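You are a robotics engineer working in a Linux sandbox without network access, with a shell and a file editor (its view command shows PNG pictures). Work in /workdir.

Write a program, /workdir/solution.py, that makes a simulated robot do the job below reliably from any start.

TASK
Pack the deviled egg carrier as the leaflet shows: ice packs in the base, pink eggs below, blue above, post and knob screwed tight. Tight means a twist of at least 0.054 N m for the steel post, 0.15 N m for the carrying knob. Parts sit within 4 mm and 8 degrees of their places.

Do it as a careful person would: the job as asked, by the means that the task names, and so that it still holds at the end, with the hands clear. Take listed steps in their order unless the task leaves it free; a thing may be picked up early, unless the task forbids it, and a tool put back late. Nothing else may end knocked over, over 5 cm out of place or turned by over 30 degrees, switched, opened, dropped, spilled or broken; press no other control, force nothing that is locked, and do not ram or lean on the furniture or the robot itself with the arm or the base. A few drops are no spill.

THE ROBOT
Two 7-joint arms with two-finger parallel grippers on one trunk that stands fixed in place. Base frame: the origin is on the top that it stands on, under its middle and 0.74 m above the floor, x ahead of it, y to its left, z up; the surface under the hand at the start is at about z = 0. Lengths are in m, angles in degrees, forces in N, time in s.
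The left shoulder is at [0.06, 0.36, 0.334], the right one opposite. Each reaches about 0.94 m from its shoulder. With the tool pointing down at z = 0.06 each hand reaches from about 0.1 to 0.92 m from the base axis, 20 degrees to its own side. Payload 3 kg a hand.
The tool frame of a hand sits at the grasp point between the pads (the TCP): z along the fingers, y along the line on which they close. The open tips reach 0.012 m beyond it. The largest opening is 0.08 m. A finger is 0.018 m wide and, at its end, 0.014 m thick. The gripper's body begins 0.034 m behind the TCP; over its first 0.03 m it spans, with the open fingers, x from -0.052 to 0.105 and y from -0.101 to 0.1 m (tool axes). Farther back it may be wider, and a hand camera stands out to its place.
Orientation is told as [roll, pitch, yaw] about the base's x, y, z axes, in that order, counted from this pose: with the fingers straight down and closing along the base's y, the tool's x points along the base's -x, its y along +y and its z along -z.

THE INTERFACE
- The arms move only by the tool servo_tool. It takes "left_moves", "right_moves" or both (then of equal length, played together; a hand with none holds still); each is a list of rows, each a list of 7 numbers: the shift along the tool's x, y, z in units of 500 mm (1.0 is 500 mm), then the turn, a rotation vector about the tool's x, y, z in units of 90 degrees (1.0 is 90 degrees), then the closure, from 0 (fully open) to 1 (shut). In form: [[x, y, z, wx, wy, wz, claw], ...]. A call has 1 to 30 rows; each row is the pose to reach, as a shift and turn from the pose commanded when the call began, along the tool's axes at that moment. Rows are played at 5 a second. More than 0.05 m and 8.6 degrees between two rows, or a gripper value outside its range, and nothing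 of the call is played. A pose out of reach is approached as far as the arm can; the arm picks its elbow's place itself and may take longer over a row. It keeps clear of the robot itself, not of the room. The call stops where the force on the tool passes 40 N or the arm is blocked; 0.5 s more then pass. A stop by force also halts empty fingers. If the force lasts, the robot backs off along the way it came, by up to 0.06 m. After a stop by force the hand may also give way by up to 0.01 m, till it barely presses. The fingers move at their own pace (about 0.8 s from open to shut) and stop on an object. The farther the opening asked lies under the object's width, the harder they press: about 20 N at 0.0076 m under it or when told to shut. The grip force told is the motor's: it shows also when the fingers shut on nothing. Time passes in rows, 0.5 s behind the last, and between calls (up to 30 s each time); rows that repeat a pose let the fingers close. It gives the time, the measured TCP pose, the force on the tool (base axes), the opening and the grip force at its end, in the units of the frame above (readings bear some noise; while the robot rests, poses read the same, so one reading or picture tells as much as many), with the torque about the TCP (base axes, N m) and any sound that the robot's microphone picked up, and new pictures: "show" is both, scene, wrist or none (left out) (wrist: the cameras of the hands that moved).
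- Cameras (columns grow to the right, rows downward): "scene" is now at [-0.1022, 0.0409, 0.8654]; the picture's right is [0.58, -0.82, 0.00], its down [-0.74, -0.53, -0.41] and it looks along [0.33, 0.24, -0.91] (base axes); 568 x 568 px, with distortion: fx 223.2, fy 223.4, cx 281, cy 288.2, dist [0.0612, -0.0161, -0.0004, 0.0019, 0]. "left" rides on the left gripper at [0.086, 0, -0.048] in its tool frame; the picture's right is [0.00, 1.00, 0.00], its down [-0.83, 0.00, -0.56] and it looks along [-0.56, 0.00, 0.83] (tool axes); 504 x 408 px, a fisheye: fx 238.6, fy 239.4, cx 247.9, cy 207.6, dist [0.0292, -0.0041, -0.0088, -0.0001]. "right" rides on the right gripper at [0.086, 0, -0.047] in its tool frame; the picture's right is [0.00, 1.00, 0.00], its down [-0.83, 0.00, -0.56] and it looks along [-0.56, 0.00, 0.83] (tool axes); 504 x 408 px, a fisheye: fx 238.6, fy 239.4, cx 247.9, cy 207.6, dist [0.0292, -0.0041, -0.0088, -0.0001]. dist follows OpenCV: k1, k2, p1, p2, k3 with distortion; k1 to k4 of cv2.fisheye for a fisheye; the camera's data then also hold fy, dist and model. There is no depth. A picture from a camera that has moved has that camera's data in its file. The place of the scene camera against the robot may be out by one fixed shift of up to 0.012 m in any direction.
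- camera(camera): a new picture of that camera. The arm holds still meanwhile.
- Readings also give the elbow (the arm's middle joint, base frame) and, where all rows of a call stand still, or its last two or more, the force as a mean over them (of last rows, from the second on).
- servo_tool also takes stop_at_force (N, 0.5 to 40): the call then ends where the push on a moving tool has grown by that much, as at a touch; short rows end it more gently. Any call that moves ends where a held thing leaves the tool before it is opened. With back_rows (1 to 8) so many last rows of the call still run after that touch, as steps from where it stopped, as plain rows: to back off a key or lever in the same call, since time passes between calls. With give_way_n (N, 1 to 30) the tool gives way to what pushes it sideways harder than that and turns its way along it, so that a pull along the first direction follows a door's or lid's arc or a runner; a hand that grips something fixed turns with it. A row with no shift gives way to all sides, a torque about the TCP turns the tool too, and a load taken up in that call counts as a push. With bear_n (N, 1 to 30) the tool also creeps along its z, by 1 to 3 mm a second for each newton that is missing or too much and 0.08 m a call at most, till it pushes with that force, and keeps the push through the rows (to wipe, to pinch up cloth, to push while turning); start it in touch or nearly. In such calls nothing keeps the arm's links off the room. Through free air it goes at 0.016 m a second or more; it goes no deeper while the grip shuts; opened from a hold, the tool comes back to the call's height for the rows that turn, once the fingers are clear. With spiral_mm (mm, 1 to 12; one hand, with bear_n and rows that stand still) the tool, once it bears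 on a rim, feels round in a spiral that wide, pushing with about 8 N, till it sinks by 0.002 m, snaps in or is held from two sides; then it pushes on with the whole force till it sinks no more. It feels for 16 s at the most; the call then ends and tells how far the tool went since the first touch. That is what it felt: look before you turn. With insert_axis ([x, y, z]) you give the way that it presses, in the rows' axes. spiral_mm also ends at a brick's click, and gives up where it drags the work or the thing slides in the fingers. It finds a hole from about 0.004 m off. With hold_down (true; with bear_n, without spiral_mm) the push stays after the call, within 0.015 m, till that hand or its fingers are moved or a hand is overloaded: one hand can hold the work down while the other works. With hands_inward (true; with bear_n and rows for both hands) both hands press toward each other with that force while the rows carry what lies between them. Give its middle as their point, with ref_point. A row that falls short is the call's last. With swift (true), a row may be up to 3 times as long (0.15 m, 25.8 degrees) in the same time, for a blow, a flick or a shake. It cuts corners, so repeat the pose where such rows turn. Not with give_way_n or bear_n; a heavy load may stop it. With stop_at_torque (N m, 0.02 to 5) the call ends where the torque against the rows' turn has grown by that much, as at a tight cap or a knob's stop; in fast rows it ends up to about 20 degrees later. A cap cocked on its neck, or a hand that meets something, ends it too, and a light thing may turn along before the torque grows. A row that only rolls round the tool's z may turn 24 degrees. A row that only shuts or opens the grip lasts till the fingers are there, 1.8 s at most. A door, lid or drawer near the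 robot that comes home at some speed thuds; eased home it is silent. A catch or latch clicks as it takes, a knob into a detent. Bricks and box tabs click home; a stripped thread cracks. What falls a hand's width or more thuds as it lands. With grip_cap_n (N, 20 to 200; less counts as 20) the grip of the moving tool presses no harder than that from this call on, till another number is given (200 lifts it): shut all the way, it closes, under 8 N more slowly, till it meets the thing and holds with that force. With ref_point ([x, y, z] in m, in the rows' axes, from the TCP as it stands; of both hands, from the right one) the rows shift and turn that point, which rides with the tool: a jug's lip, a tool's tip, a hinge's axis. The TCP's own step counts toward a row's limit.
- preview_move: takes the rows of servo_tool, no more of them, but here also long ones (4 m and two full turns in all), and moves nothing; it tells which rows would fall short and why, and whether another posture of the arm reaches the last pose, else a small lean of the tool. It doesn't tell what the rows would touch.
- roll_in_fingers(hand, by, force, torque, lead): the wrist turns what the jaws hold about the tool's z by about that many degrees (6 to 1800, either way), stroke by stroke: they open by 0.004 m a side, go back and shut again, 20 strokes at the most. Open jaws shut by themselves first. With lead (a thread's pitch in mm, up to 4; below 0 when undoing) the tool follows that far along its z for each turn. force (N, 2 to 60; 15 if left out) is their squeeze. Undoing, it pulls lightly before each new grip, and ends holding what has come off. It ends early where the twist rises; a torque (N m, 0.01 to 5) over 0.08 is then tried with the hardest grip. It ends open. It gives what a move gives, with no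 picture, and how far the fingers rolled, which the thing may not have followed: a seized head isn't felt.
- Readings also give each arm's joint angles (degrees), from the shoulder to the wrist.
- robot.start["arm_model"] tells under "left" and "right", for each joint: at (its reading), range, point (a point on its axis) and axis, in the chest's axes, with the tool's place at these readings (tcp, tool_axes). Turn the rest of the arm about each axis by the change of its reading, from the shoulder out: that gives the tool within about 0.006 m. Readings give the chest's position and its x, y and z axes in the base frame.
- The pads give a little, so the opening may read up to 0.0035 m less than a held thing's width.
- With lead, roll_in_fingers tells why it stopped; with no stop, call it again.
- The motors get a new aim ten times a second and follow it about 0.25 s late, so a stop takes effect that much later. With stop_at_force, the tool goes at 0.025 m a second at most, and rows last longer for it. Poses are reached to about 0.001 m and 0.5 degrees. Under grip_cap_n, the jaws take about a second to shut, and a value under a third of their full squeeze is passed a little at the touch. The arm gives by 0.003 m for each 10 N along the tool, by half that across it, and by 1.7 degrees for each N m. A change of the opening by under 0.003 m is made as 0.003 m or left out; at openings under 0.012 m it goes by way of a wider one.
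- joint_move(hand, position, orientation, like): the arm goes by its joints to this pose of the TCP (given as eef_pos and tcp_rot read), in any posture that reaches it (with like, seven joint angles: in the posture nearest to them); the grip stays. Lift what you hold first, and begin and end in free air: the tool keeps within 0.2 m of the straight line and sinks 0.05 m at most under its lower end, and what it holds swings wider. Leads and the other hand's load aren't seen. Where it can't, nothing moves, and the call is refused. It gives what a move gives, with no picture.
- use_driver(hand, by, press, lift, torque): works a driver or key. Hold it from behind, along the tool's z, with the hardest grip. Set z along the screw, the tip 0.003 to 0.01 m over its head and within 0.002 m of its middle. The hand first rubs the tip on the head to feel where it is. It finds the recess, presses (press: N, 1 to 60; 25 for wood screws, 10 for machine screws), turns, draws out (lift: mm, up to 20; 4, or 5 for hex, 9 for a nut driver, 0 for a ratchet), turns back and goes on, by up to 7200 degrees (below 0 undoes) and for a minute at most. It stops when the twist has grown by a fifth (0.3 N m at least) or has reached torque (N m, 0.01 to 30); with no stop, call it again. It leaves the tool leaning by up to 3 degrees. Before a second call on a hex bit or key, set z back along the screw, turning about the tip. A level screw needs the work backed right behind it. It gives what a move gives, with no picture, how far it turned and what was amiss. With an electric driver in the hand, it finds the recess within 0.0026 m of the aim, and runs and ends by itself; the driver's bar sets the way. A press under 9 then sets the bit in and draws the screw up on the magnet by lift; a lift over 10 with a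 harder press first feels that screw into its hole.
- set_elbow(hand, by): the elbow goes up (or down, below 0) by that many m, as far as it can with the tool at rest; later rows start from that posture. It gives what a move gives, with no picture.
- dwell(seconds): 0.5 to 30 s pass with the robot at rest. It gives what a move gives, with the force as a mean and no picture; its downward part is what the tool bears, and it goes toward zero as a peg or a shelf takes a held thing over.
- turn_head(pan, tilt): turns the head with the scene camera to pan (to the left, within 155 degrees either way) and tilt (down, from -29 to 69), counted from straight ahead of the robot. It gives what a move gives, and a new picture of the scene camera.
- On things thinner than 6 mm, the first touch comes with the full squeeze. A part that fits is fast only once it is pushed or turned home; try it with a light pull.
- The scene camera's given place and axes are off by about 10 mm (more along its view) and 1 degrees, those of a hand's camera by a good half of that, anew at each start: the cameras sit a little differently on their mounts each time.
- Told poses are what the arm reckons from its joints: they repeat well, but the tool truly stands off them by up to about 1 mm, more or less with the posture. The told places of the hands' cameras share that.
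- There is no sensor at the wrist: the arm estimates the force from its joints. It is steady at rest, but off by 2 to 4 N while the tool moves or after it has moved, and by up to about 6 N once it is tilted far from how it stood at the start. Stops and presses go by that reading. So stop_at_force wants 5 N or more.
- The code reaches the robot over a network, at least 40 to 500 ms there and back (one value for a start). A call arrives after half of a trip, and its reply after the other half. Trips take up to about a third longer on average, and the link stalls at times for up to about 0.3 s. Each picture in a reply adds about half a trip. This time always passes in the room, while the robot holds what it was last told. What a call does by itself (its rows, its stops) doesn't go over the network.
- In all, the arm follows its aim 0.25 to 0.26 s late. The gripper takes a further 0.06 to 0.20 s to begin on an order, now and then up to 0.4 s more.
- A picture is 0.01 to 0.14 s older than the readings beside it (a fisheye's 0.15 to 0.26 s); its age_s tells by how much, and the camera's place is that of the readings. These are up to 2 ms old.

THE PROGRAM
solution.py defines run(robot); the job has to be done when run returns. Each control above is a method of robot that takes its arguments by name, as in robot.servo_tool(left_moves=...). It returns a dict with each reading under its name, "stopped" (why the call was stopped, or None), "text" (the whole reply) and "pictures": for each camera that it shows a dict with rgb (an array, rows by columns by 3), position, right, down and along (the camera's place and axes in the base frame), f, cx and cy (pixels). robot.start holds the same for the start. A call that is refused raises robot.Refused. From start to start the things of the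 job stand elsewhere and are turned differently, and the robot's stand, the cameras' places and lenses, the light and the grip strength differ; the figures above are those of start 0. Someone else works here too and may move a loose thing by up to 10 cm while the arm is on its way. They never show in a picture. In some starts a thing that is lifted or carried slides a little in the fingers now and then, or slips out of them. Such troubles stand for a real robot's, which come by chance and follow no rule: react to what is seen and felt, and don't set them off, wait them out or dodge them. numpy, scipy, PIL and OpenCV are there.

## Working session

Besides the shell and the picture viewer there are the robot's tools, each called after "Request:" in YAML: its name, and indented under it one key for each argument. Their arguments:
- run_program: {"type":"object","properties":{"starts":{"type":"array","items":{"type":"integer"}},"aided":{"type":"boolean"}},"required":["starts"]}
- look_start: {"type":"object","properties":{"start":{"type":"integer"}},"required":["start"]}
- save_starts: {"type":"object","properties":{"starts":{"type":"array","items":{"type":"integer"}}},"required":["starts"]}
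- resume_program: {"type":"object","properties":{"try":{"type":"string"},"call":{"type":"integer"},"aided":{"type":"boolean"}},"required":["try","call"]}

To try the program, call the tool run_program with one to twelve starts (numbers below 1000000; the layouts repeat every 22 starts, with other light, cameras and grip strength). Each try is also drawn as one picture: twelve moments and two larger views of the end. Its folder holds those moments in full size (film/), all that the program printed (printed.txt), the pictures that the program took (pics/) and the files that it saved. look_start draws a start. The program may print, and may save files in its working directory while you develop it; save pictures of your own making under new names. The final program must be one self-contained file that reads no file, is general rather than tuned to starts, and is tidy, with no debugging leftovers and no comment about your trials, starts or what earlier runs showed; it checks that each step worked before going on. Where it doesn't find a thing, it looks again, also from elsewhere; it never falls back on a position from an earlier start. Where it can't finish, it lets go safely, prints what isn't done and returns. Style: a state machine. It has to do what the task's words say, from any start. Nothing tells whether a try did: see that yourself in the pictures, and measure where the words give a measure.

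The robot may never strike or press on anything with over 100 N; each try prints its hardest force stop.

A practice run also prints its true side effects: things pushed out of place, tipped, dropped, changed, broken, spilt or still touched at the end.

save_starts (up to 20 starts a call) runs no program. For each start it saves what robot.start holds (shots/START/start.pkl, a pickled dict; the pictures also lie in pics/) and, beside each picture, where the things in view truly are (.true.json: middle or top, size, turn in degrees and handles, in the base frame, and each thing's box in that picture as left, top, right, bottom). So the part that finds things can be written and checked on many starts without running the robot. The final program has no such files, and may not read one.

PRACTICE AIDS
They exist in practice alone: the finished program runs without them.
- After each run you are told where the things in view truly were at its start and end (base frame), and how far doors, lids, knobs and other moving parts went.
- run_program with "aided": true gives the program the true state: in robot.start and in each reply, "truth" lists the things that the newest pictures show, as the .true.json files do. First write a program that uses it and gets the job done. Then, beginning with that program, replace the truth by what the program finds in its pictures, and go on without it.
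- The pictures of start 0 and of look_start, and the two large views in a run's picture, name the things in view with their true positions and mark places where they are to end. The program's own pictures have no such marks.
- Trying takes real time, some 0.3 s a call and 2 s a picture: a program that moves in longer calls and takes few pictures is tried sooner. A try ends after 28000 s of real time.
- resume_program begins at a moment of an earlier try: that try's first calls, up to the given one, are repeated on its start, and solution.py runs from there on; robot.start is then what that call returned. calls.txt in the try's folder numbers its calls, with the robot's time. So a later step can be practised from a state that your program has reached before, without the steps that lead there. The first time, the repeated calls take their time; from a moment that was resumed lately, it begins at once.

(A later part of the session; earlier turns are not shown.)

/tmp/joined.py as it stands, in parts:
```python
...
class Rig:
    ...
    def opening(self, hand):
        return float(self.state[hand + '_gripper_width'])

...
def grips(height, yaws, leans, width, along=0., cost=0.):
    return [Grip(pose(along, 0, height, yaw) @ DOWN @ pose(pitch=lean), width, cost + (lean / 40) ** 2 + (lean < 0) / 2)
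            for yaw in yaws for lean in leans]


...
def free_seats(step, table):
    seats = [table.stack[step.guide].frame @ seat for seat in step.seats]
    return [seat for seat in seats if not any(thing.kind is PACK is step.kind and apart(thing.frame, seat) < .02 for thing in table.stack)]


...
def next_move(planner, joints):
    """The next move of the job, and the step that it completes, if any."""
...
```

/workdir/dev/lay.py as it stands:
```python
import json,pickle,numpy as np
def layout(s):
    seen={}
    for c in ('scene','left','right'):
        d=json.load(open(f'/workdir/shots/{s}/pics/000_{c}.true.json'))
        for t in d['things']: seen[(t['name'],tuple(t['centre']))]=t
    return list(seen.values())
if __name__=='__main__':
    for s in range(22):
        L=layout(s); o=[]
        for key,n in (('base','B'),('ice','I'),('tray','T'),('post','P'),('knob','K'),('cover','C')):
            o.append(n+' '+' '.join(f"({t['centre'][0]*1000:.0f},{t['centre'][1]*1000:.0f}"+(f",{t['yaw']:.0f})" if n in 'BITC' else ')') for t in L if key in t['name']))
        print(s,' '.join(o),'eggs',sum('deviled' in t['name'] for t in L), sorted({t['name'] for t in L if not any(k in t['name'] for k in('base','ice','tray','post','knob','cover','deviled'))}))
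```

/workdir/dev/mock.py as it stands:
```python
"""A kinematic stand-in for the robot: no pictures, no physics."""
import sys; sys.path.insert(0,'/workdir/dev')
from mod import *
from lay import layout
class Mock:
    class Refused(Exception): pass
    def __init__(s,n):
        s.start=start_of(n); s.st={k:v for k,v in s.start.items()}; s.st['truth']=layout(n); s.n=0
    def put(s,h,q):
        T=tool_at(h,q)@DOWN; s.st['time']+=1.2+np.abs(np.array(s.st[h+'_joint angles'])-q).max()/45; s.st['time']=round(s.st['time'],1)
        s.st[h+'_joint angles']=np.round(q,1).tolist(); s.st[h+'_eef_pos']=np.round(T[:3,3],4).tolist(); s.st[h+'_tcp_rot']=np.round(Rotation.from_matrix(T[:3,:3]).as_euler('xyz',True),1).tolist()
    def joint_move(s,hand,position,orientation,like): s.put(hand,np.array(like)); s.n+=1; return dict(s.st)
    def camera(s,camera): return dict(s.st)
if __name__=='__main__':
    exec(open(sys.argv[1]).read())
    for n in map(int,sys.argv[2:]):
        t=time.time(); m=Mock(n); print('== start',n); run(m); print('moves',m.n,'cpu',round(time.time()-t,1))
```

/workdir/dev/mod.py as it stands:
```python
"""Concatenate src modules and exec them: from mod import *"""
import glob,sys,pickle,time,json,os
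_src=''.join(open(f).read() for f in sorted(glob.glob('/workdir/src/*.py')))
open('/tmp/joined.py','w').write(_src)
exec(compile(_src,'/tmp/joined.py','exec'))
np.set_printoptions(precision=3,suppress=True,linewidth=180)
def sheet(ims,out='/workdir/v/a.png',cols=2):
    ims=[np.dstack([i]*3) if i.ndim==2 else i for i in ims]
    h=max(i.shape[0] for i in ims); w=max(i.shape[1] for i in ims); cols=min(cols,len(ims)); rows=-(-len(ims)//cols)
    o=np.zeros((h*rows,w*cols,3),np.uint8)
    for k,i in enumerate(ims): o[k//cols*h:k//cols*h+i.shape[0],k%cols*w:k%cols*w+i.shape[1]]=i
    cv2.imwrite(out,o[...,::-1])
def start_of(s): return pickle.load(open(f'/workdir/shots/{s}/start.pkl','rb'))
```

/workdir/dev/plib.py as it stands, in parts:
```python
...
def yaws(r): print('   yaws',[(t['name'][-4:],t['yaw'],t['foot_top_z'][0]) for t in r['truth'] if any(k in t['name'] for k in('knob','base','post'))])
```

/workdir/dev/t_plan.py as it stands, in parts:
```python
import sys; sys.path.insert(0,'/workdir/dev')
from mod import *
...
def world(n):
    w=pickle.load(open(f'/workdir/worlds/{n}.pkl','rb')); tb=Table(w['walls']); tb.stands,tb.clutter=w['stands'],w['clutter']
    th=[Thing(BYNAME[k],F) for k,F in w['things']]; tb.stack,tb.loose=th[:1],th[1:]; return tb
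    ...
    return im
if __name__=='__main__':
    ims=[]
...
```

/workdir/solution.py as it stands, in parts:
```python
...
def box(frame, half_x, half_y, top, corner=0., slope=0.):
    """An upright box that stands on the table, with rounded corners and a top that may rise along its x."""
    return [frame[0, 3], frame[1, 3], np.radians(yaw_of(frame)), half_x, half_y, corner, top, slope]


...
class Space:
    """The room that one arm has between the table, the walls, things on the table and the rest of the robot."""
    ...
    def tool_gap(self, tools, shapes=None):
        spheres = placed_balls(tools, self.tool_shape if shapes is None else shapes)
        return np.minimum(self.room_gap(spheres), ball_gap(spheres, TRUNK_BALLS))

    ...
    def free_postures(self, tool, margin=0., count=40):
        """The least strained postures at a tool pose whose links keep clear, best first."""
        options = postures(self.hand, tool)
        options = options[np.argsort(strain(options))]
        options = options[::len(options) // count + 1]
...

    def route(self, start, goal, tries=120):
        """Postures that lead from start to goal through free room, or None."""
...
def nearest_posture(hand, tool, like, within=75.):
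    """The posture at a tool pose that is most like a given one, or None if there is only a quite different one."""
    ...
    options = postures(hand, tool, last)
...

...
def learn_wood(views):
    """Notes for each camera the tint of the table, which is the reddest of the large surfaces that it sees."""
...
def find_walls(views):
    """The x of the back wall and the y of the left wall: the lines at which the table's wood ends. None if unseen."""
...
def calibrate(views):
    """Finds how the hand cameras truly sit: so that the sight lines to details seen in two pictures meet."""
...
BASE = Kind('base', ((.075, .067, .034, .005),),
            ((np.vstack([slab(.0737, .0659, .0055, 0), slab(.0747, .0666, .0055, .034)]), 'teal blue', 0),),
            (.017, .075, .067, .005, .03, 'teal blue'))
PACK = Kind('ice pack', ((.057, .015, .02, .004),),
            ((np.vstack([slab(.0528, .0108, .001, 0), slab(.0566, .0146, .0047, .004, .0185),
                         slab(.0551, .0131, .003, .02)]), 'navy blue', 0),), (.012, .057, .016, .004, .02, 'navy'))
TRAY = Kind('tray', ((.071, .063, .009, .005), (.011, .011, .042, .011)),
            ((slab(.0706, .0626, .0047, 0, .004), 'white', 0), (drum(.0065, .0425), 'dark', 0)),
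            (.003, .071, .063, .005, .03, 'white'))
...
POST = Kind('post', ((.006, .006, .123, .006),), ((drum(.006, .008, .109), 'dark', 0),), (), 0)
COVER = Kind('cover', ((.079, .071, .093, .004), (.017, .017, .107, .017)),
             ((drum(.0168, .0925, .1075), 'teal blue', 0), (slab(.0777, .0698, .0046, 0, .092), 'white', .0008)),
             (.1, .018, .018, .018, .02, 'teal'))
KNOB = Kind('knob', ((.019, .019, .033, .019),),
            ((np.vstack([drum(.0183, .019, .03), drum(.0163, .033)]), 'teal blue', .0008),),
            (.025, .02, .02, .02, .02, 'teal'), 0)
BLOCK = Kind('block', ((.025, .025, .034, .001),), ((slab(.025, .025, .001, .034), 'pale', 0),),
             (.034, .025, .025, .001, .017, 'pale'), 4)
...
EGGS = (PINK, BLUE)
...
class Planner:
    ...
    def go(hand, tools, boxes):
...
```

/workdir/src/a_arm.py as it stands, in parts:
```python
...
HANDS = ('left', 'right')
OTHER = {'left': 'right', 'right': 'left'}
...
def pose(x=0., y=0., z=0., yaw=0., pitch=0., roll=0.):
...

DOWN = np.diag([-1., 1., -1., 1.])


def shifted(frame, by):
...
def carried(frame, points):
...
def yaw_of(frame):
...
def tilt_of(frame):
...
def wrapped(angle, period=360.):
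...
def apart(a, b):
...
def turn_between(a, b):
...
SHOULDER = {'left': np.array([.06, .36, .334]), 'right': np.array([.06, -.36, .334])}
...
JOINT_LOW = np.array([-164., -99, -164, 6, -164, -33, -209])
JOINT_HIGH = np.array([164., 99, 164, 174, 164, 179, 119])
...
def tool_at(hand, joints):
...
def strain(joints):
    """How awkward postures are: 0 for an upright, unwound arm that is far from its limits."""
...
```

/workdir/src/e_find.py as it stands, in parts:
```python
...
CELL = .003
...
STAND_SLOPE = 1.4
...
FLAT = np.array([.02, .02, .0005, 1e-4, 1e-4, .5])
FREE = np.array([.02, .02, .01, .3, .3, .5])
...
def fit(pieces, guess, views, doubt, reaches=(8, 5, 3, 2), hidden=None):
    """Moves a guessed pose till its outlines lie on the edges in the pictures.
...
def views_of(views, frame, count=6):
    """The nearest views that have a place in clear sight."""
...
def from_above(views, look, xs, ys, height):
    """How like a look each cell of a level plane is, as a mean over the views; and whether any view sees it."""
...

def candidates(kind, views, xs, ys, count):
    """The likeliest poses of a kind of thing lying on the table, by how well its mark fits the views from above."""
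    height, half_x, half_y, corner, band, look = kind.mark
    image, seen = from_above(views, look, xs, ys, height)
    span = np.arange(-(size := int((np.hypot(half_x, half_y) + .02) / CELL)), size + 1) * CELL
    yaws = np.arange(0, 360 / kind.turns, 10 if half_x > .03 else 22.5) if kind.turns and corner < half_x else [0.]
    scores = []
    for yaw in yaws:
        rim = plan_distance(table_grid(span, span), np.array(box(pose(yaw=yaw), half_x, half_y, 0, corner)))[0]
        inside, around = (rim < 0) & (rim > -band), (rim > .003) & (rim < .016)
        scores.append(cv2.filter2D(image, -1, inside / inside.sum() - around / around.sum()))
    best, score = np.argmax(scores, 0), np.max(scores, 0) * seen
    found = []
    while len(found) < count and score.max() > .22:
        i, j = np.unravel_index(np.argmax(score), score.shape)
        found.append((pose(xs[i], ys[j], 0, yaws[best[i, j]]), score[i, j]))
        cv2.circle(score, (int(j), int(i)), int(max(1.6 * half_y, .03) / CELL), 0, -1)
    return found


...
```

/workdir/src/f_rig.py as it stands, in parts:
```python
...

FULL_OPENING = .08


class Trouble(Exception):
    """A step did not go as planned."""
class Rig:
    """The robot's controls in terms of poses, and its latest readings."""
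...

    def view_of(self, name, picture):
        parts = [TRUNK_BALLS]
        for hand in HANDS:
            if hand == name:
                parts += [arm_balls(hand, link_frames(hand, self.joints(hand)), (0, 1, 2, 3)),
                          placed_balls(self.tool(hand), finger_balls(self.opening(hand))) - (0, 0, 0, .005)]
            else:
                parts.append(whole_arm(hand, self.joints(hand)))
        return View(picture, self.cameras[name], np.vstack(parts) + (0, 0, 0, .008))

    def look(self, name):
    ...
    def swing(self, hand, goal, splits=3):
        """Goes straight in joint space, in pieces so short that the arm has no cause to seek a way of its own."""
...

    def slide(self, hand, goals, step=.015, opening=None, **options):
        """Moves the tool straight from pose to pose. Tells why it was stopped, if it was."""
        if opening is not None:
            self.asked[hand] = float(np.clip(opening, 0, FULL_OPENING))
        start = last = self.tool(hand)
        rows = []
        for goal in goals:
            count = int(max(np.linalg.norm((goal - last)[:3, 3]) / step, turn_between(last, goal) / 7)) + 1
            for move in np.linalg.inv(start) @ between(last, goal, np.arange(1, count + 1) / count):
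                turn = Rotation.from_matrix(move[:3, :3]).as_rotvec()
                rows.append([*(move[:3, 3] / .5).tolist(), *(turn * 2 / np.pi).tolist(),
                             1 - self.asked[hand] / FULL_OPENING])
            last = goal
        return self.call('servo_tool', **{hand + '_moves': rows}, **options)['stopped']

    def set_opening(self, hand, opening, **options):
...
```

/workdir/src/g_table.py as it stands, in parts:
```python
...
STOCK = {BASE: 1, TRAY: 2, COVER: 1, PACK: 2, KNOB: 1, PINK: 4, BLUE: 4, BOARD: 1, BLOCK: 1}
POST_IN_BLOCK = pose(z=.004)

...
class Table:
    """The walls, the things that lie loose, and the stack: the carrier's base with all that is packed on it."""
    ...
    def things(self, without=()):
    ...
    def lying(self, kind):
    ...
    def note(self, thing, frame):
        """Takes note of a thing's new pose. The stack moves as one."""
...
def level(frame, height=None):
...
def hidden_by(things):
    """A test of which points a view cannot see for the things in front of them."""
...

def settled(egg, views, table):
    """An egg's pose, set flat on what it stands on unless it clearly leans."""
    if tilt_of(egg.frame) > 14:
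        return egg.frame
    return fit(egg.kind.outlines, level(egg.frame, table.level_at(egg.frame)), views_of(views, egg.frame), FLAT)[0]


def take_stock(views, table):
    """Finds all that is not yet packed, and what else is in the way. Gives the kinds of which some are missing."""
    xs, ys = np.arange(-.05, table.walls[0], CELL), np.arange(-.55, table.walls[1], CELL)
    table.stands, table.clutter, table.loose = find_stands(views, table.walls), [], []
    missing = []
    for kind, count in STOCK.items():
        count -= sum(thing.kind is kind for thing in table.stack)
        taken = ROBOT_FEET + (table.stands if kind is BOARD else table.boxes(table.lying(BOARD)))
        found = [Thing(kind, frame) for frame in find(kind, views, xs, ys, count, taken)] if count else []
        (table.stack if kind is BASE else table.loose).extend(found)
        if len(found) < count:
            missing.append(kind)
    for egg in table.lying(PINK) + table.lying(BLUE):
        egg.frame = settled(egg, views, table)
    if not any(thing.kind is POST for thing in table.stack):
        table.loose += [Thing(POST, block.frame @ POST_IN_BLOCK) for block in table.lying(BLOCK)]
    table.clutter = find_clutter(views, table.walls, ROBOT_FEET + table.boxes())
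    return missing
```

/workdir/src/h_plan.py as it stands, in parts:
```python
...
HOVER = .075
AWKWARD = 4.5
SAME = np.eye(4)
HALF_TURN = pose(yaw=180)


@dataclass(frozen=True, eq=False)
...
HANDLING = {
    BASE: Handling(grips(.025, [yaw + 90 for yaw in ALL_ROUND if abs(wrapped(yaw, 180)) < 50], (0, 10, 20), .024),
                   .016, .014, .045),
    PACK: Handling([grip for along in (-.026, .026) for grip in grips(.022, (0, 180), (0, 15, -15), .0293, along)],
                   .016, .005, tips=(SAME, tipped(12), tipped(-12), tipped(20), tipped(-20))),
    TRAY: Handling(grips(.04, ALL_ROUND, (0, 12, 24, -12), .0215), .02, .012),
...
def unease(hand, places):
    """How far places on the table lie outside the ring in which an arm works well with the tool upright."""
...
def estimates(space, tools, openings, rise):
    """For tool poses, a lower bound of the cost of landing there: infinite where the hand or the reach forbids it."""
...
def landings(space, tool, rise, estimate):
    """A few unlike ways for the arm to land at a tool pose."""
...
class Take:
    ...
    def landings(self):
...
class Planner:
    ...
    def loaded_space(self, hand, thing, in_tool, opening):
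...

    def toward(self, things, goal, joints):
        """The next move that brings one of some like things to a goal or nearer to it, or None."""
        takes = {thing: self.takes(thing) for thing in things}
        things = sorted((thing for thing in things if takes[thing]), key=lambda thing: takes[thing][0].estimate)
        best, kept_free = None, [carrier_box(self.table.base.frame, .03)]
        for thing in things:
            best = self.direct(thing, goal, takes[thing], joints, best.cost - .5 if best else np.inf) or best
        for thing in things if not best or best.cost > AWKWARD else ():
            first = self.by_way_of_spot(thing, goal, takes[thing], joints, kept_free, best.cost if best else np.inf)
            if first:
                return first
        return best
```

```bash
cd /workdir && python3 - <<'EOF'
s=open('src/e_find.py').read()
s=s.replace('''def candidates(kind, views, xs, ys, count):
    """The likeliest poses of a kind of thing lying on the table, by how well its mark fits the views from above."""''','''def candidates(kind, views, xs, ys, count, floor=0.):
    """The likeliest poses of a kind of thing that lies at some height, by how well its mark fits the views from above."""''')
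s=s.replace("image, seen = from_above(views, look, xs, ys, height)","image, seen = from_above(views, look, xs, ys, floor + height)").replace("found.append((pose(xs[i], ys[j], 0, yaws[best[i, j]]), score[i, j]))","found.append((pose(xs[i], ys[j], floor, yaws[best[i, j]]), score[i, j]))")
open('src/e_find.py','w').write(s)
s=open('src/g_table.py').read()
s=s.replace('''def settled(egg''','''def sighted(thing, views, table, doubt=FLAT, pivot=SAME):
    """A thing's pose as some views show it, or None if it is not where it is thought to be.

    The doubt is counted along the axes of a pivot, which is a pose in the thing's frame.
    """
    back = np.linalg.inv(pivot)
    pieces = [(carried(back, points), look, roughness) for points, look, roughness in thing.kind.outlines]
    frame, agreement, count = fit(pieces, thing.frame @ pivot, views, doubt, hidden=hidden_by(table.things([thing])))
    return frame @ back if agreement > .35 and count > 10 else None


def find_stack(views, table):
    """Finds the partly packed carrier again: where it was, or else by its topmost broad part. Tells if it did."""
    top = [thing for thing in table.stack if thing.kind in (BASE, TRAY, COVER)][-1]
    xs, ys = (np.arange(middle - .25, middle + .25, CELL) for middle in top.frame[:2, 3])
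    for guess in [top.frame] + [frame for frame, _ in candidates(top.kind, views, xs, ys, 3, top.frame[2, 3])]:
        was = top.frame
        table.note(top, pose(*guess[:3, 3], yaw_of(was) + wrapped(yaw_of(guess) - yaw_of(was), 180)))
        frame = sighted(table.base, views_of(views, guess), table)
        if frame is not None:
            table.note(table.base, frame)
            return True
        table.note(top, was)
    return False


def settled(egg''')
s=s.replace('''    missing = []
    for kind''','''    missing = [BASE] if table.stack and not find_stack(views, table) else []
    for kind''')
s=s.replace("POST_IN_BLOCK = pose(z=.004)","POST_IN_BLOCK = pose(z=.004)")
open('src/g_table.py','w').write(s)
s=open('src/h_plan.py').read()
s=s.replace("SAME = np.eye(4)\nHALF_TURN = pose(yaw=180)\n","")
open('src/h_plan.py','w').write(s)
s=open('src/a_arm.py').read()
s=s.replace("DOWN = np.diag([-1., 1., -1., 1.])\n","SAME = np.eye(4)\nHALF_TURN = pose(yaw=180)\nDOWN = np.diag([-1., 1., -1., 1.])\n")
open('src/a_arm.py','w').write(s)
s=open('src/f_rig.py').read()
s=s.replace('''    def view_of(''','''    def grip_force(self, hand):
        return float(self.state[hand + '_grip_force'])

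    def twist(self, hand):
        """The torque about the upright with which the work resists a clockwise turn."""
        return float(self.state[hand + '_moment'][2])

    def view_of(''')
s=s.replace('''    def slide(self''','''    def glide(self, hand, tool):
        """Goes a short way through free air, in the posture that the arm has."""
        joints = nearest_posture(hand, tool, self.joints(hand), 45)
        if joints is None:
            self.slide(hand, [tool], stop_at_force=TOUCH)
        else:
            self.swing(hand, joints)

    def slide(self''').replace("FULL_OPENING = .08\n","FULL_OPENING = .08\nTOUCH = 7.\n")
open('src/f_rig.py','w').write(s)
EOF
cat > src/j_job.py <<'EOF'


# ---------------------------------------------------------------------------------------------------------------------
# The state machine
# ---------------------------------------------------------------------------------------------------------------------

PARKING = {'left': (.42, .33, .6), 'right': (.42, -.5, .6)}
# The survey's views: x, share of the way across an arm's strip of the table, turn, lean and distance of the camera.
SURVEY = ((.2, 1, 0, 32, .4), (.42, 1, -70, 15, .36), (.36, .5, -150, 15, .4),
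          (.2, 0, -60, 30, .38), (.42, 0, 70, 15, .36), (.5, .5, 0, 0, .36))
TRIES = 6
FIRM_GRIP = 30.
EGG_GRIP = 3.
THREAD_PITCH_MM = 1.25
IN_HAND = np.array([.003, .0015, .003, .005, .06, .04])


@dataclass(frozen=True)
class Thread:
    turns: int       # full turns after which it must have come home
    stop: float      # the twist in N m at which the running-in ends
    extra: float     # the further turn that makes it tight


THREADS = {POST: Thread(8, .1, 40), KNOB: Thread(12, .3, 70)}


class Packer:
    """Each state is a method that returns the next state. Trouble in any of them leads to recover."""

    def __init__(self, robot):
        self.rig = Rig(robot)
        self.table = self.planner = self.plan = self.step = None
        self.parked, self.tight = {}, set()
        self.holding = False
        self.failures = 0

    def run(self):
        state = self.get_bearings
        while state:
            try:
                state = state()
            except Trouble as trouble:
                self.say(f'trouble in {state.__name__}: {trouble}')
                self.failures += 1
                if state == self.give_up:
                    return
                state = self.recover if self.failures < TRIES and self.planner else self.give_up

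    def say(self, words):
        print(f'{self.rig.state["time"]:5.0f} s  {words}')

    # States ----------------------------------------------------------------------------------------------------------

    def get_bearings(self):
        """Finds the walls, before any arm moves."""
        rig = self.rig
        views = [rig.view_of(hand, rig.state['pictures'][hand]) for hand in HANDS]
        for pan in (None, 35, 0, 65):
            if pan is not None:
                views.append(rig.view_of('scene', rig.call('turn_head', pan=pan, tilt=60)['pictures']['scene']))
            learn_wood(views)
            walls = find_walls(views)
            if walls is not None:
                break
        else:
            raise Trouble('the walls are not to be seen')
        self.table = Table(walls - .012)
        for hand in HANDS:
            self.parked[hand] = Space(hand, self.table.walls, []).free_postures(pose(*PARKING[hand]) @ DOWN, .01)[0]
        self.planner = Planner(self.table, self.parked)
        return self.survey

    def survey(self):
        """Looks over the table with both hand cameras, and again from other sides while something is missing."""
        table, views = self.table, []
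        for round_ in range(3):
            views += self.look_round(round_)
            if not table.stack:
                calibrate(views)
                for view in views:
                    view.aim()
                learn_wood(views)
                walls = find_walls(views)
                table.walls = table.walls if walls is None else walls
            missing = take_stock(views, table)
            if not missing:
                break
            self.say('not found: ' + ', '.join(kind.name for kind in missing))
        if not table.stack:
            raise Trouble('the base is not to be found')
        return self.choose

    def choose(self):
        top = self.table.stack[-1]
        if top.kind in THREADS and top not in self.tight:
            return self.screw
        if len(self.table.stack) > len(STEPS):
            return self.finish
        self.plan, self.step = next_move(self.planner, {hand: self.rig.joints(hand) for hand in HANDS})
        if self.plan is None:
            raise Trouble(f'no way is found to bring the {STEPS[len(self.table.stack) - 1].name} to its place')
        return self.take

    def take(self):
        """Looks at the thing from close by, then grips and lifts it."""
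        rig, table, plan = self.rig, self.table, self.plan
        hand, thing, handling = plan.hand, plan.thing, HANDLING[plan.thing.kind]
        self.reach(hand, plan.take.hover, plan.grip.width + handling.play)
        seen = min(table.lying(BLOCK), key=lambda block: apart(block.frame, thing.frame)) if thing.kind is POST else thing
        change = self.look_for(seen, [rig.look(hand)], FLAT if tilt_of(seen.frame) < 1 else FREE / 4)
        if seen is not thing:
            table.note(thing, change @ thing.frame)
        tool = change @ plan.take.tool
        if apart(tool, plan.take.tool) > .006 or turn_between(tool, plan.take.tool) > 12:
            return self.choose
        self.approach(hand, tool)
        self.grip(hand, thing, plan.grip.width)
        self.holding = True
        self.lift(handling.rise)
        return self.put

    def put(self):
        """Carries the thing to its goal, aims by one picture of both, lowers it and lets go."""
        rig, table, plan, step = self.rig, self.table, self.plan, self.step
        hand, thing = plan.hand, plan.thing
        in_tool = np.linalg.inv(plan.grip.tool)
        self.travel(hand, plan.put.raised, self.planner.loaded_space(hand, thing, in_tool, plan.grip.width))
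        self.check_hold()
        table.note(thing, rig.tool(hand) @ in_tool)
        view, aim = rig.look(hand), plan.put.tool @ in_tool
        if step:
            aim = self.look_for(table.stack[step.guide], [view]) @ aim
        pivot = pose(*plan.grip.tool[:3, 3], yaw_of(plan.grip.tool @ pose(yaw=90)) - 90)
        held = sighted(thing, [view], table, IN_HAND * (1, 1, 1, 1, 1, 1 if thing.kind.turns else .001), pivot)
        if held is not None:
            in_tool = np.linalg.inv(rig.tool(hand)) @ held
        short = self.lower(aim @ np.linalg.inv(in_tool), plan.goal.rise, step.slack if step else .006)
        if step and thing.kind is KNOB:
            self.turn(hand, 90, bear_n=5)
        table.note(thing, aim)
        self.let_go(hand, plan.grip.width + HANDLING[thing.kind].release)
        self.say(f'{step.name if step else thing.kind.name + " (moved)"} let go {short * 1000:.1f} mm short')
        if step:
            return self.check
        table.note(thing, level(aim, 0.))
        self.look_for(thing, [rig.look(hand)])
        return self.choose

    def check(self):
        """Looks whether the thing that was let go sits in its place."""
        table, step, thing = self.table, self.step, self.plan.thing
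        view, guide = self.rig.look(self.plan.hand), table.stack[step.guide]
        seat = min(free_seats(step, table), key=lambda each: apart(each, thing.frame))
        thing.frame = seat
        seat = self.look_for(guide, [view]) @ seat
        thing.frame = seat
        if thing.kind not in THREADS:
            seen = sighted(thing, [view], table, FREE / 4)
            if seen is None:
                raise Trouble(f'the {step.name} is not seen in its place')
            off = np.linalg.inv(seat) @ seen
            self.say(f'   off by {(off[:3, 3] * 1000).round(1)} mm, turned {yaw_of(off):.1f}, tilted {tilt_of(off):.1f}')
            if thing.kind is TRAY:
                thing.frame = level(seen, seat[2, 3])
        table.loose.remove(thing)
        table.stack.append(thing)
        self.failures = 0
        return self.choose

    def screw(self):
        """Runs the post or the knob in till it stops, then turns it tight."""
        rig, table, thing = self.rig, self.table, self.table.stack[-1]
        thread, handling = THREADS[thing.kind], HANDLING[thing.kind]
        hand, grip, landing = self.planner.for_turning(thing)
        opening = grip.width + handling.play
        self.reach(hand, landing.hover, opening)
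        guide = table.stack[STEPS[len(table.stack) - 2].guide]
        tool = self.look_for(guide, [rig.look(hand)]) @ landing.tool
        self.approach(hand, tool)
        for _ in range(0, thread.turns, 2):
            reply = rig.call('roll_in_fingers', hand=hand, by=720, force=15, torque=thread.stop, lead=THREAD_PITCH_MM)
            rig.asked[hand] = rig.opening(hand)
            self.say(f'   {reply["stopped"]}')
            tool[:3, 3] = rig.tool(hand)[:3, 3]
            rig.set_opening(hand, opening)
            rig.swing(hand, nearest_posture(hand, tool, landing.hover, 180))
            if reply['stopped']:
                break
        else:
            raise Trouble(f'the {thing.kind.name} does not come home')
        self.grip(hand, thing, grip.width)
        self.turn(hand, thread.extra, bear_n=6)
        self.say(f'{thing.kind.name} turned tight, twist {rig.twist(hand):.2f} N m')
        self.let_go(hand, opening)
        self.tight.add(thing)
        self.failures = 0
        return self.choose

    def finish(self):
        for hand in HANDS:
            self.park(hand)
        self.say('the carrier is packed')

    def recover(self):
        """Puts back what is held and draws the hands clear, to look at the table afresh."""
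        self.empty_hands()
        return self.survey

    def give_up(self):
        done = len(self.table.stack) - 1 if self.table and self.table.stack else 0
        undone = [f'tightening the {thing.kind.name}' for thing in (self.table.stack if done else ())
                  if thing.kind in THREADS and thing not in self.tight]
        self.say('not done: ' + ', '.join(undone + [step.name for step in STEPS[done:]]))
        if self.planner:
            self.empty_hands()
            for hand in HANDS:
                self.park(hand)

    # Going about -----------------------------------------------------------------------------------------------------

    def free_space(self, hand, blanket=False):
        """The room for an empty hand. Under a blanket, all of the table counts as taken."""
        walls = self.table.walls
        boxes = [box(pose(.45, .3), .35, 1.2, .14), box(pose(walls[0] - .1, .3), .1, 1.2, .14, slope=STAND_SLOPE)]
        return Space(hand, walls, self.table.boxes() + (boxes if blanket or not self.table.stack else []),
                     self.rig.joints(OTHER[hand]), self.rig.opening(hand))

    def travel(self, hand, joints, space):
        way = space.route(self.rig.joints(hand), joints)
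        if way is None:
            raise Trouble(f'the {hand} arm finds no free way')
        for stop in way:
            self.rig.swing(hand, stop)

    def park(self, hand):
        if np.abs(self.rig.joints(hand) - self.parked[hand]).max() > 8:
            self.travel(hand, self.parked[hand], self.free_space(hand))

    def reach(self, hand, joints, opening):
        self.park(OTHER[hand])
        if abs(self.rig.opening(hand) - opening) > .003:
            self.rig.set_opening(hand, opening)
        self.travel(hand, joints, self.free_space(hand))

    def look_round(self, round_):
        """Views of the table from above. Each round takes them from other sides."""
        rig, views = self.rig, []
        changes = sorted(itertools.product((0, .05, .1), (0, -.05, -.1), (0, 25, -25, 50, -50), (0, -12, 12), (0, .05)),
                         key=lambda change: np.abs(change) @ (20, 20, 1 / 25, 1 / 12, 20))
        for hand, near, far, side in (('left', .2, self.table.walls[1] - .22, 1), ('right', .1, -.24, -1)):
            self.park(OTHER[hand])
            space = self.free_space(hand, blanket=True)
            for x, share, turn, lean, distance in SURVEY:
                target = np.array([x + (0, -.05, .05)[round_], near + share * (far - near), 0])
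                heading = np.degrees(np.arctan2(*(target - SHOULDER[hand])[1::-1])) + side * turn + (0, 60, -60)[round_]
                for dx, dy, more_turn, more_lean, farther in changes:
                    tool = rig.aim(hand, target + (dx, dy, 0), heading + more_turn, lean + more_lean, distance + farther)
                    options = space.free_postures(tool, .01) if space.tool_gap(tool[None])[0] > .01 else []
                    options = [joints for joints in options if strain(joints) < 1.6]
                    if options:
                        joints = min(options, key=lambda each: strain(each) + np.abs(each - rig.joints(hand)).max() / 200)
                        way = space.route(rig.joints(hand), joints)
                        if way:
                            for stop in way:
                                rig.swing(hand, stop)
                            views.append(rig.look(hand))
                            break
        return views

    def look_for(self, thing, views, doubt=FLAT):
        """Takes note of where some views show a thing, and gives the change from where it was thought to be."""
        frame = sighted(thing, views, self.table, doubt)
        if frame is None:
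            raise Trouble(f'the {thing.kind.name} is not where it was')
        change = frame @ np.linalg.inv(thing.frame)
        self.table.note(thing, frame)
        return change

    # Handling --------------------------------------------------------------------------------------------------------

    def feel_to(self, hand, tool):
        """Moves the tool to a pose or till it touches something, and gives how far it stayed from that pose."""
        self.rig.slide(hand, [tool], stop_at_force=TOUCH)
        return np.linalg.norm((self.rig.tool(hand) - tool)[:3, 3])

    def approach(self, hand, tool):
        self.rig.glide(hand, tool @ pose(z=-.035))
        if self.feel_to(hand, tool) > .004:
            raise Trouble('the fingers met something on their way down')

    def grip(self, hand, thing, width):
        """Closes the fingers: firmly on a hard thing, and on an egg only till they press lightly."""
        rig = self.rig
        if thing.kind in EGGS:
            for opening in np.arange(width - .006, .027, -.0031):
                rig.set_opening(hand, opening, grip_cap_n=FIRM_GRIP)
                if rig.grip_force(hand) > EGG_GRIP:
                    break
        else:
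            rig.set_opening(hand, 0., grip_cap_n=FIRM_GRIP)
        if not self.has(hand, thing, width):
            raise Trouble(f'the fingers did not close on the {thing.kind.name}')

    def has(self, hand, thing, width):
        if thing.kind in EGGS:
            return self.rig.grip_force(hand) > EGG_GRIP / 3
        return abs(self.rig.opening(hand) - width) < .004

    def check_hold(self):
        if not self.has(self.plan.hand, self.plan.thing, self.plan.grip.width):
            self.holding = False
            raise Trouble(f'the {self.plan.thing.kind.name} has slipped out of the fingers')

    def lift(self, height):
        stopped = self.rig.slide(self.plan.hand, [shifted(self.rig.tool(self.plan.hand), (0, 0, height))], step=.01)
        self.check_hold()
        if stopped:
            raise Trouble(f'the lift was stopped: {stopped}')

    def lower(self, tool, rise, slack):
        """Lowers the held thing till the tool is at a pose, feeling round for the way in if it catches on an edge."""
        rig, hand, thing = self.rig, self.plan.hand, self.plan.thing
        beyond = 0. if thing.kind in (*EGGS, PACK) else .003
        rig.slide(hand, [shifted(tool, (0, 0, rise))])
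        ring = [radius * np.array([np.cos(turn), np.sin(turn), 0]) for radius in (.0011, .0022)
                for turn in np.radians((0, 180, 60, 240, 120, 300)) + radius * 500]
        for offset in [np.zeros(3)] + ring * (thing.kind not in (*EGGS, PACK)):
            if offset.any():
                height = rig.tool(hand)[2, 3] - tool[2, 3] + .004
                rig.slide(hand, [shifted(rig.tool(hand), (0, 0, .004)), shifted(tool, offset + (0, 0, height))])
            self.feel_to(hand, shifted(tool, offset - (0, 0, beyond)))
            self.check_hold()
            short = rig.tool(hand)[2, 3] - tool[2, 3]
            if short < slack:
                return short
        raise Trouble(f'the {thing.kind.name} does not go down into its place')

    def turn(self, hand, degrees, **options):
        """Turns what the fingers hold clockwise about the tool's axis."""
        return self.rig.slide(hand, [self.rig.tool(hand) @ pose(yaw=degrees)], **options)

    def let_go(self, hand, opening):
        self.rig.set_opening(hand, opening)
        self.holding = False
        tool = self.rig.tool(hand)
        self.rig.slide(hand, [tool @ pose(z=-.03)], step=.01)
        self.rig.glide(hand, tool @ pose(z=-HOVER))

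    def empty_hands(self):
        """Sets a held thing back where it was taken, and draws back a hand that is down among the things."""
        rig, plan = self.rig, self.plan
        if self.holding and self.has(plan.hand, plan.thing, plan.grip.width):
            hand, handling = plan.hand, HANDLING[plan.thing.kind]
            tool, clear = rig.tool(hand), tool_at(hand, plan.put.raised)
            if apart(tool, clear) < .02 and tool[2, 3] < clear[2, 3]:
                rig.slide(hand, [shifted(tool, (0, 0, clear[2, 3] - tool[2, 3]))], step=.01)
            space = self.planner.loaded_space(hand, plan.thing, np.linalg.inv(plan.grip.tool), plan.grip.width)
            self.travel(hand, plan.take.raised, space)
            self.feel_to(hand, plan.take.tool)
            self.table.note(plan.thing, level(plan.take.tool @ np.linalg.inv(plan.grip.tool)))
            self.let_go(hand, plan.grip.width + handling.release)
        self.holding = False
        for hand in HANDS:
            if self.free_space(hand, blanket=True).tool_gap(rig.tool(hand)[None])[0] < 0:
                if rig.grip_force(hand) > EGG_GRIP / 3:
                    rig.set_opening(hand, rig.opening(hand) + .012)
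                rig.slide(hand, [rig.tool(hand) @ pose(z=-.03)], stop_at_force=2 * TOUCH)
                self.park(hand)


def run(robot):
    Packer(robot).run()
EOF
python3 - <<'EOF'
s=open('/workdir/src/h_plan.py').read()
s=s.replace('''    def toward(self''','''    def for_turning(self, thing):
        """The hand, the upright grip and the landing that leave the most room to turn a packed part about its axis."""
        handling, found = HANDLING[thing.kind], []
        upright = [grip for grip in handling.grips if tilt_of(grip.tool) < 1]
        tools = np.array([thing.frame @ pose(z=.004) @ grip.tool for grip in upright])
        for hand in HANDS:
            space = self.space(hand, [thing])
            costs = estimates(space, tools, [grip.width + handling.play for grip in upright], handling.rise)
            for grip, tool, cost in zip(upright, tools, costs):
                for landing in landings(space, tool, handling.rise, cost) if cost < np.inf else ():
                    off_middle = abs(landing.hover[6] - (JOINT_LOW[6] + JOINT_HIGH[6]) / 2)
                    found.append((landing.cost + off_middle / 60 + 30 * unease(hand, tool[:3, 3]), hand, grip, landing))
        if not found:
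            raise Trouble(f'no hand gets at the {thing.kind.name} to turn it')
        return min(found, key=lambda each: each[0])[1:]

    def toward(self''')
open('/workdir/src/h_plan.py','w').write(s)
EOF
cat > dev/rec.py <<'EOF'


class Recorder:
    """Development only: logs every call and reply, and every close fit."""
    def __init__(self, robot):
        import time
        self.r, self.start, self.Refused, self.log, self.t0, self.clock = robot, robot.start, robot.Refused, [('start', {}, robot.start)], time.time(), time.time
        self.fits, self.notes = [], []
    def __getattr__(self, name):
        def call(**k):
            try:
                reply = getattr(self.r, name)(**k)
            except self.Refused as e:
                self.log.append((name, k, str(e))); self.notes.append((len(self.log) - 1, 'refused ' + str(e)[:150])); raise
            self.log.append((name, k, reply)); return reply
        return call
    def save(self, packer):
        import pickle, time
        cams = {n: (c.fix, c.wood) for n, c in packer.rig.cameras.items()}
        pickle.dump(self.log, open('log.pkl', 'wb')); pickle.dump(dict(fits=self.fits, notes=self.notes, cams=cams), open('dev.pkl', 'wb'))
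        open('notes.txt', 'w').write('\n'.join(f'{i:4d} {n}' for i, n in self.notes) + '\n')
        print('calls', len(self.log), 'real', round(self.clock() - self.t0), 'cpu', round(time.process_time()))


def run(robot):
    import sys, traceback
    rec = Recorder(robot); packer = Packer(rec); G = globals(); plain = G['sighted']; look = packer.rig.look
    def looked(name):
        view = look(name); view.index = len(rec.log) - 1; return view
    def logged(thing, views, table, doubt=FLAT, pivot=SAME):
        out = plain(thing, views, table, doubt, pivot)
        f = sys._getframe(1); f = f.f_back if f.f_code.co_name == 'look_for' else f
        rec.fits.append(dict(state=f.f_code.co_name, step=len(table.stack), held=packer.holding and packer.plan.thing is thing, kind=thing.kind.name, guess=thing.frame.copy(), views=[getattr(v, 'index', None) for v in views], doubt=doubt, pivot=pivot, out=out,
                             others=[(t.kind.name, t.frame.copy()) for t in table.things([thing])]))
        return out
    def say(words):
        rec.notes.append((len(rec.log) - 1, f'{packer.rig.state["time"]:5.0f} s  {words}'))
        if words.startswith(('trouble', 'not ', 'the carrier')): print(rec.notes[-1][1][:110])
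    chosen = G['next_move']
    def moved(planner, joints):
        p, step = chosen(planner, joints)
        if p: say(f'PLAN {p.hand} {p.thing.kind.name} at {p.thing.frame[:3, 3].round(3)} lean {tilt_of(p.take.tool):.0f} width {p.grip.width:.3f} cost {p.cost:.1f} ' + ('' if step else f'to {p.put.tool[:2, 3].round(3)}'))
        return p, step
    packer.rig.look, G['sighted'], packer.say, G['next_move'] = looked, logged, say, moved
    try:
        packer.run()
    except Exception:
        rec.notes.append((len(rec.log) - 1, traceback.format_exc())); print(traceback.format_exc()[-600:])
    finally:
        rec.save(packer)
EOF
cat > build.sh <<'EOF'
#!/bin/sh
cd /workdir; if [ "$1" = final ]; then cat src/*.py > solution.py; else cat src/*.py dev/rec.py > solution.py; fi; python3 -m pyflakes solution.py 2>/dev/null; python3 -c "import ast;ast.parse(open('solution.py').read())"; wc -l solution.py
EOF
chmod +x build.sh; ./build.sh; python3 -c "import pyflakes" 
```

```text
1850 solution.pyTraceback (most recent call last):
  File "<string>", line 1, in <module>
    import pyflakes
ModuleNotFoundError: No module named 'pyflakes'
```

```bash
cd /workdir && cat > dev/mock2.py <<'EOF'
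"""Kinematic mock of the whole job: perception is stubbed, the fingers stop at the planned width."""
import sys; sys.path.insert(0,'/workdir/dev')
import mod
from t_plan import *
from mock import Mock
class M(Mock):
    packer=None
    def camera(s,camera): return dict(s.st)
    def dwell(s,seconds): return dict(s.st)
    def servo_tool(s,left_moves=None,right_moves=None,**k):
        h='left' if left_moves else 'right'; rows=left_moves or right_moves; assert len(rows)<=30; q=np.array(s.st[h+'_joint angles']); T0=tool_at(h,q); last=np.zeros(7)
        for r in np.array(rows):
            assert np.linalg.norm(r[:3]-last[:3])*.5<=.05 and np.linalg.norm(r[3:6]-last[3:6])*90<=(24 if not r[3:5].any() else 8.6) and 0<=r[6]<=1; last=r
            D=np.eye(4); D[:3,3]=r[:3]*.5; D[:3,:3]=Rotation.from_rotvec(r[3:6]*np.pi/2).as_matrix(); n=nearest_posture(h,T0@D,q)
            if n is None: print('   servo out of reach'); break
            q=n
        s.put(h,q); w=(1-r[6])*.08; p=s.packer; wd=p.plan.grip.width if p.plan else 0; egg=p.plan and p.plan.thing.kind in EGGS
        top=p.table.stack[-1] if p.table.stack else None
        if top and top.kind in THREADS and top not in p.tight: wd=HANDLING[top.kind].grips[0].width; egg=False
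        s.st[h+'_gripper_width']=w+.001 if egg else max(w,wd); s.st[h+'_grip_force']=max(0,(wd-w)*550); s.n+=1
        return dict(s.st,stopped=None)
    def roll_in_fingers(s,hand,**k): return dict(s.st,stopped='the twist at the wrist rose')
def fake_stock(views,table):
    if not table.stack: w=world(N); table.stands,table.clutter,table.stack,table.loose,table.walls=w.stands,w.clutter,w.stack,w.loose,w.walls
    return []
class V:
    def aim(s): pass
mod.take_stock=fake_stock; mod.calibrate=lambda v:999; mod.learn_wood=lambda v:None; mod.find_walls=lambda v:world(N).walls
mod.sighted=lambda thing,*a,**k:thing.frame.copy(); mod.Rig.view_of=lambda *a:V()
if __name__=='__main__':
  for N in map(int,sys.argv[1:]):
    t=time.time(); m=M(N); m.st['stopped']=None; p=m.packer=Packer(m); out=[]; p.say=lambda w:out.append(w); p.run()
    print(N,'calls',m.n,'sim',m.st['time'],'cpu',round(time.time()-t),[w for w in out if w.startswith(('trouble','not ','the carrier'))][:4],flush=True)
EOF
export OMP_NUM_THREADS=1 OPENBLAS_NUM_THREADS=1; (python3 dev/mock2.py 0 3 2>&1 | tail -8 | cut -c1-400 & python3 dev/mock2.py 7 8 2>&1 | tail -8| cut -c1-400; wait)
```

```text
0 calls 272 sim 456.2 cpu 25 ['the carrier is packed']
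3 calls 278 sim 457.9 cpu 33 ['the carrier is packed']
7 calls 303 sim 487.5 cpu 32 ['the carrier is packed']
8 calls 294 sim 471.9 cpu 27 ['the carrier is packed']
```

Request:
run_program:
  starts: [0,7]
  aided: true

```text
start 0: the program ran to its end; ended at 522 s after 298 calls; force stops 0; side effects: dc blue4 broken; picture: runs/027_start0/film.png
truly, at the start (base frame, m): carrier base middle [0.301, 0.43, 0.017], turned -89.0 degrees; ice pack middle [0.414, 0.416, 0.01], turned -83.0 degrees; ice pack middle [0.47, 0.419, 0.01], turned -90.0 degrees; egg tray middle [0.183, 0.202, 0.021], turned -4.0 degrees; pink deviled egg middle [0.382, 0.609, 0.026], turned 149.0 degrees; pink deviled egg middle [0.311, 0.766, 0.016], turned -42.0 degrees; pink deviled egg middle [0.298, 0.646, 0.026], turned 96.0 degrees; egg tray middle [0.424, 0.264, 0.021], turned -88.0 degrees; blue deviled egg middle [0.27, 0.562, 0.026], turned 85.0 degrees; blue deviled egg middle [0.144, 0.465, 0.016], turned -64.0 degrees; blue deviled egg middle [0.168, 0.662, 0.016], turned -176.0 degrees; blue deviled egg middle [0.42, 0.535, 0.016], turned 173.0 degrees; clear cover middle [0.545, 0.069, 0.054], turned 107.0 degrees; steel post middle [0.238, 0.073, 0.066], turned -78.0 degrees; carrying knob middle [0.389, 0.041, 0.017], turned 161.0 degrees; blue dye cup middle [0.472, -0.143, 0.038], turned -90.0 degrees
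truly, at the end (base frame, m): carrier base middle [0.302, 0.431, 0.017], turned -89.0 degrees; ice pack middle [0.269, 0.431, 0.016], turned 91.0 degrees; ice pack middle [0.336, 0.429, 0.019], turned -89.0 degrees; egg tray middle [0.183, 0.202, 0.021], turned -4.0 degrees; pink deviled egg middle [0.076, 0.568, 0.016], turned 59.0 degrees; pink deviled egg middle [0.382, 0.609, 0.026], turned 149.0 degrees; pink deviled egg middle [0.311, 0.766, 0.016], turned -42.0 degrees; pink deviled egg middle [0.298, 0.646, 0.026], turned 96.0 degrees; egg tray middle [0.424, 0.264, 0.021], turned -88.0 degrees; blue deviled egg middle [0.27, 0.562, 0.026], turned 85.0 degrees; blue deviled egg middle [0.144, 0.465, 0.016], turned -64.0 degrees; blue deviled egg middle [0.168, 0.662, 0.016], turned -176.0 degrees; blue deviled egg middle [0.535, 0.733, 0.016], turned 170.0 degrees; clear cover middle [0.545, 0.069, 0.054], turned 107.0 degrees; steel post middle [0.238, 0.073, 0.066], turned -78.0 degrees; carrying knob middle [0.389, 0.041, 0.017], turned 161.0 degrees
   64 s  trouble in take: the fingers met something on their way down
  178 s  trouble in take: the lift was stopped: stopped in row 1 (left hand): the held thing left the tool; th
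  250 s  trouble in take: the lift was stopped: stopped in row 1 (left hand): the held thing left the tool; th
  342 s  trouble in take: the fingers met something on their way down
  400 s  trouble in take: the fingers met something on their way down
  458 s  trouble in take: the fingers met something on their way down
  517 s  trouble in take: the fingers met something on their way down
  517 s  not done: lower tray, pink egg, pink egg, pink egg, pink egg, post, upper tray, blue egg, blue egg, b
calls 299 real 894 cpu 60

start 7: the program ran to its end; ended at 1172 s after 614 calls; force stops 0; side effects: dc pink2 broken; dc pink4 broken; dc blue1 broken; picture: runs/027_start7/film.png
truly, at the start (base frame, m): carrier base middle [0.297, 0.145, 0.017], turned -90.0 degrees; ice pack middle [0.136, 0.121, 0.01], turned 32.0 degrees; ice pack middle [0.475, 0.148, 0.01], turned -88.0 degrees; egg tray middle [0.27, -0.036, 0.021], turned -86.0 degrees; pink deviled egg middle [0.411, 0.097, 0.016], turned 150.0 degrees; pink deviled egg middle [0.418, 0.242, 0.019], turned 6.0 degrees; pink deviled egg middle [0.311, 0.497, 0.016], turned -133.0 degrees; pink deviled egg middle [0.423, 0.519, 0.016], turned -119.0 degrees; egg tray middle [0.434, -0.041, 0.021], turned -83.0 degrees; blue deviled egg middle [0.153, 0.248, 0.016], turned 28.0 degrees; blue deviled egg middle [0.293, 0.307, 0.026], turned -98.0 degrees; blue deviled egg middle [0.414, 0.383, 0.026], turned 115.0 degrees; blue deviled egg middle [0.235, 0.401, 0.026], turned -61.0 degrees; clear cover middle [0.403, -0.255, 0.054], turned -176.0 degrees; steel post middle [0.263, -0.17, 0.066], turned -89.0 degrees; carrying knob middle [0.154, -0.162, 0.017], turned 121.0 degrees
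truly, at the end (base frame, m): carrier base middle [0.298, 0.143, 0.017], turned -92.0 degrees; egg tray middle [0.268, -0.036, 0.021], turned -87.0 degrees; pink deviled egg middle [0.264, 0.183, 0.05], turned 86.0 degrees; pink deviled egg middle [0.336, 0.178, 0.05], turned 80.0 degrees; pink deviled egg middle [0.261, 0.105, 0.047], turned -93.0 degrees; pink deviled egg middle [0.331, 0.102, 0.048], turned 88.0 degrees; egg tray middle [0.298, 0.143, 0.051], turned -92.0 degrees; blue deviled egg middle [0.144, -0.016, 0.016], turned 138.0 degrees; blue deviled egg middle [0.293, 0.307, 0.026], turned -98.0 degrees; blue deviled egg middle [0.414, 0.383, 0.026], turned 115.0 degrees; blue deviled egg middle [0.235, 0.401, 0.026], turned -61.0 degrees; clear cover middle [0.403, -0.255, 0.054], turned -176.0 degrees; steel post middle [0.298, 0.143, 0.082], turned -62.0 degrees; carrying knob middle [0.154, -0.162, 0.017], turned 121.0 degrees
  148 s  trouble in take: the blue egg has slipped out of the fingers
  339 s  trouble in take: the pink egg has slipped out of the fingers
  387 s  not found: pink egg
  438 s  not found: pink egg
  490 s  not found: pink egg
  526 s  trouble in choose: no way is found to bring the pink egg to its place
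  749 s  trouble in put: the base is not where it was
  828 s  trouble in put: the base is not where it was
  910 s  trouble in put: the base is not where it was
  991 s  trouble in put: the base is not where it was
 1072 s  trouble in put: the base is not where it was
 1154 s  trouble in put: the base is not where it was
 1154 s  not done: upper tray, blue egg, blue egg, blue egg, blue egg, cover, knob
calls 615 real 2258 cpu 98
```

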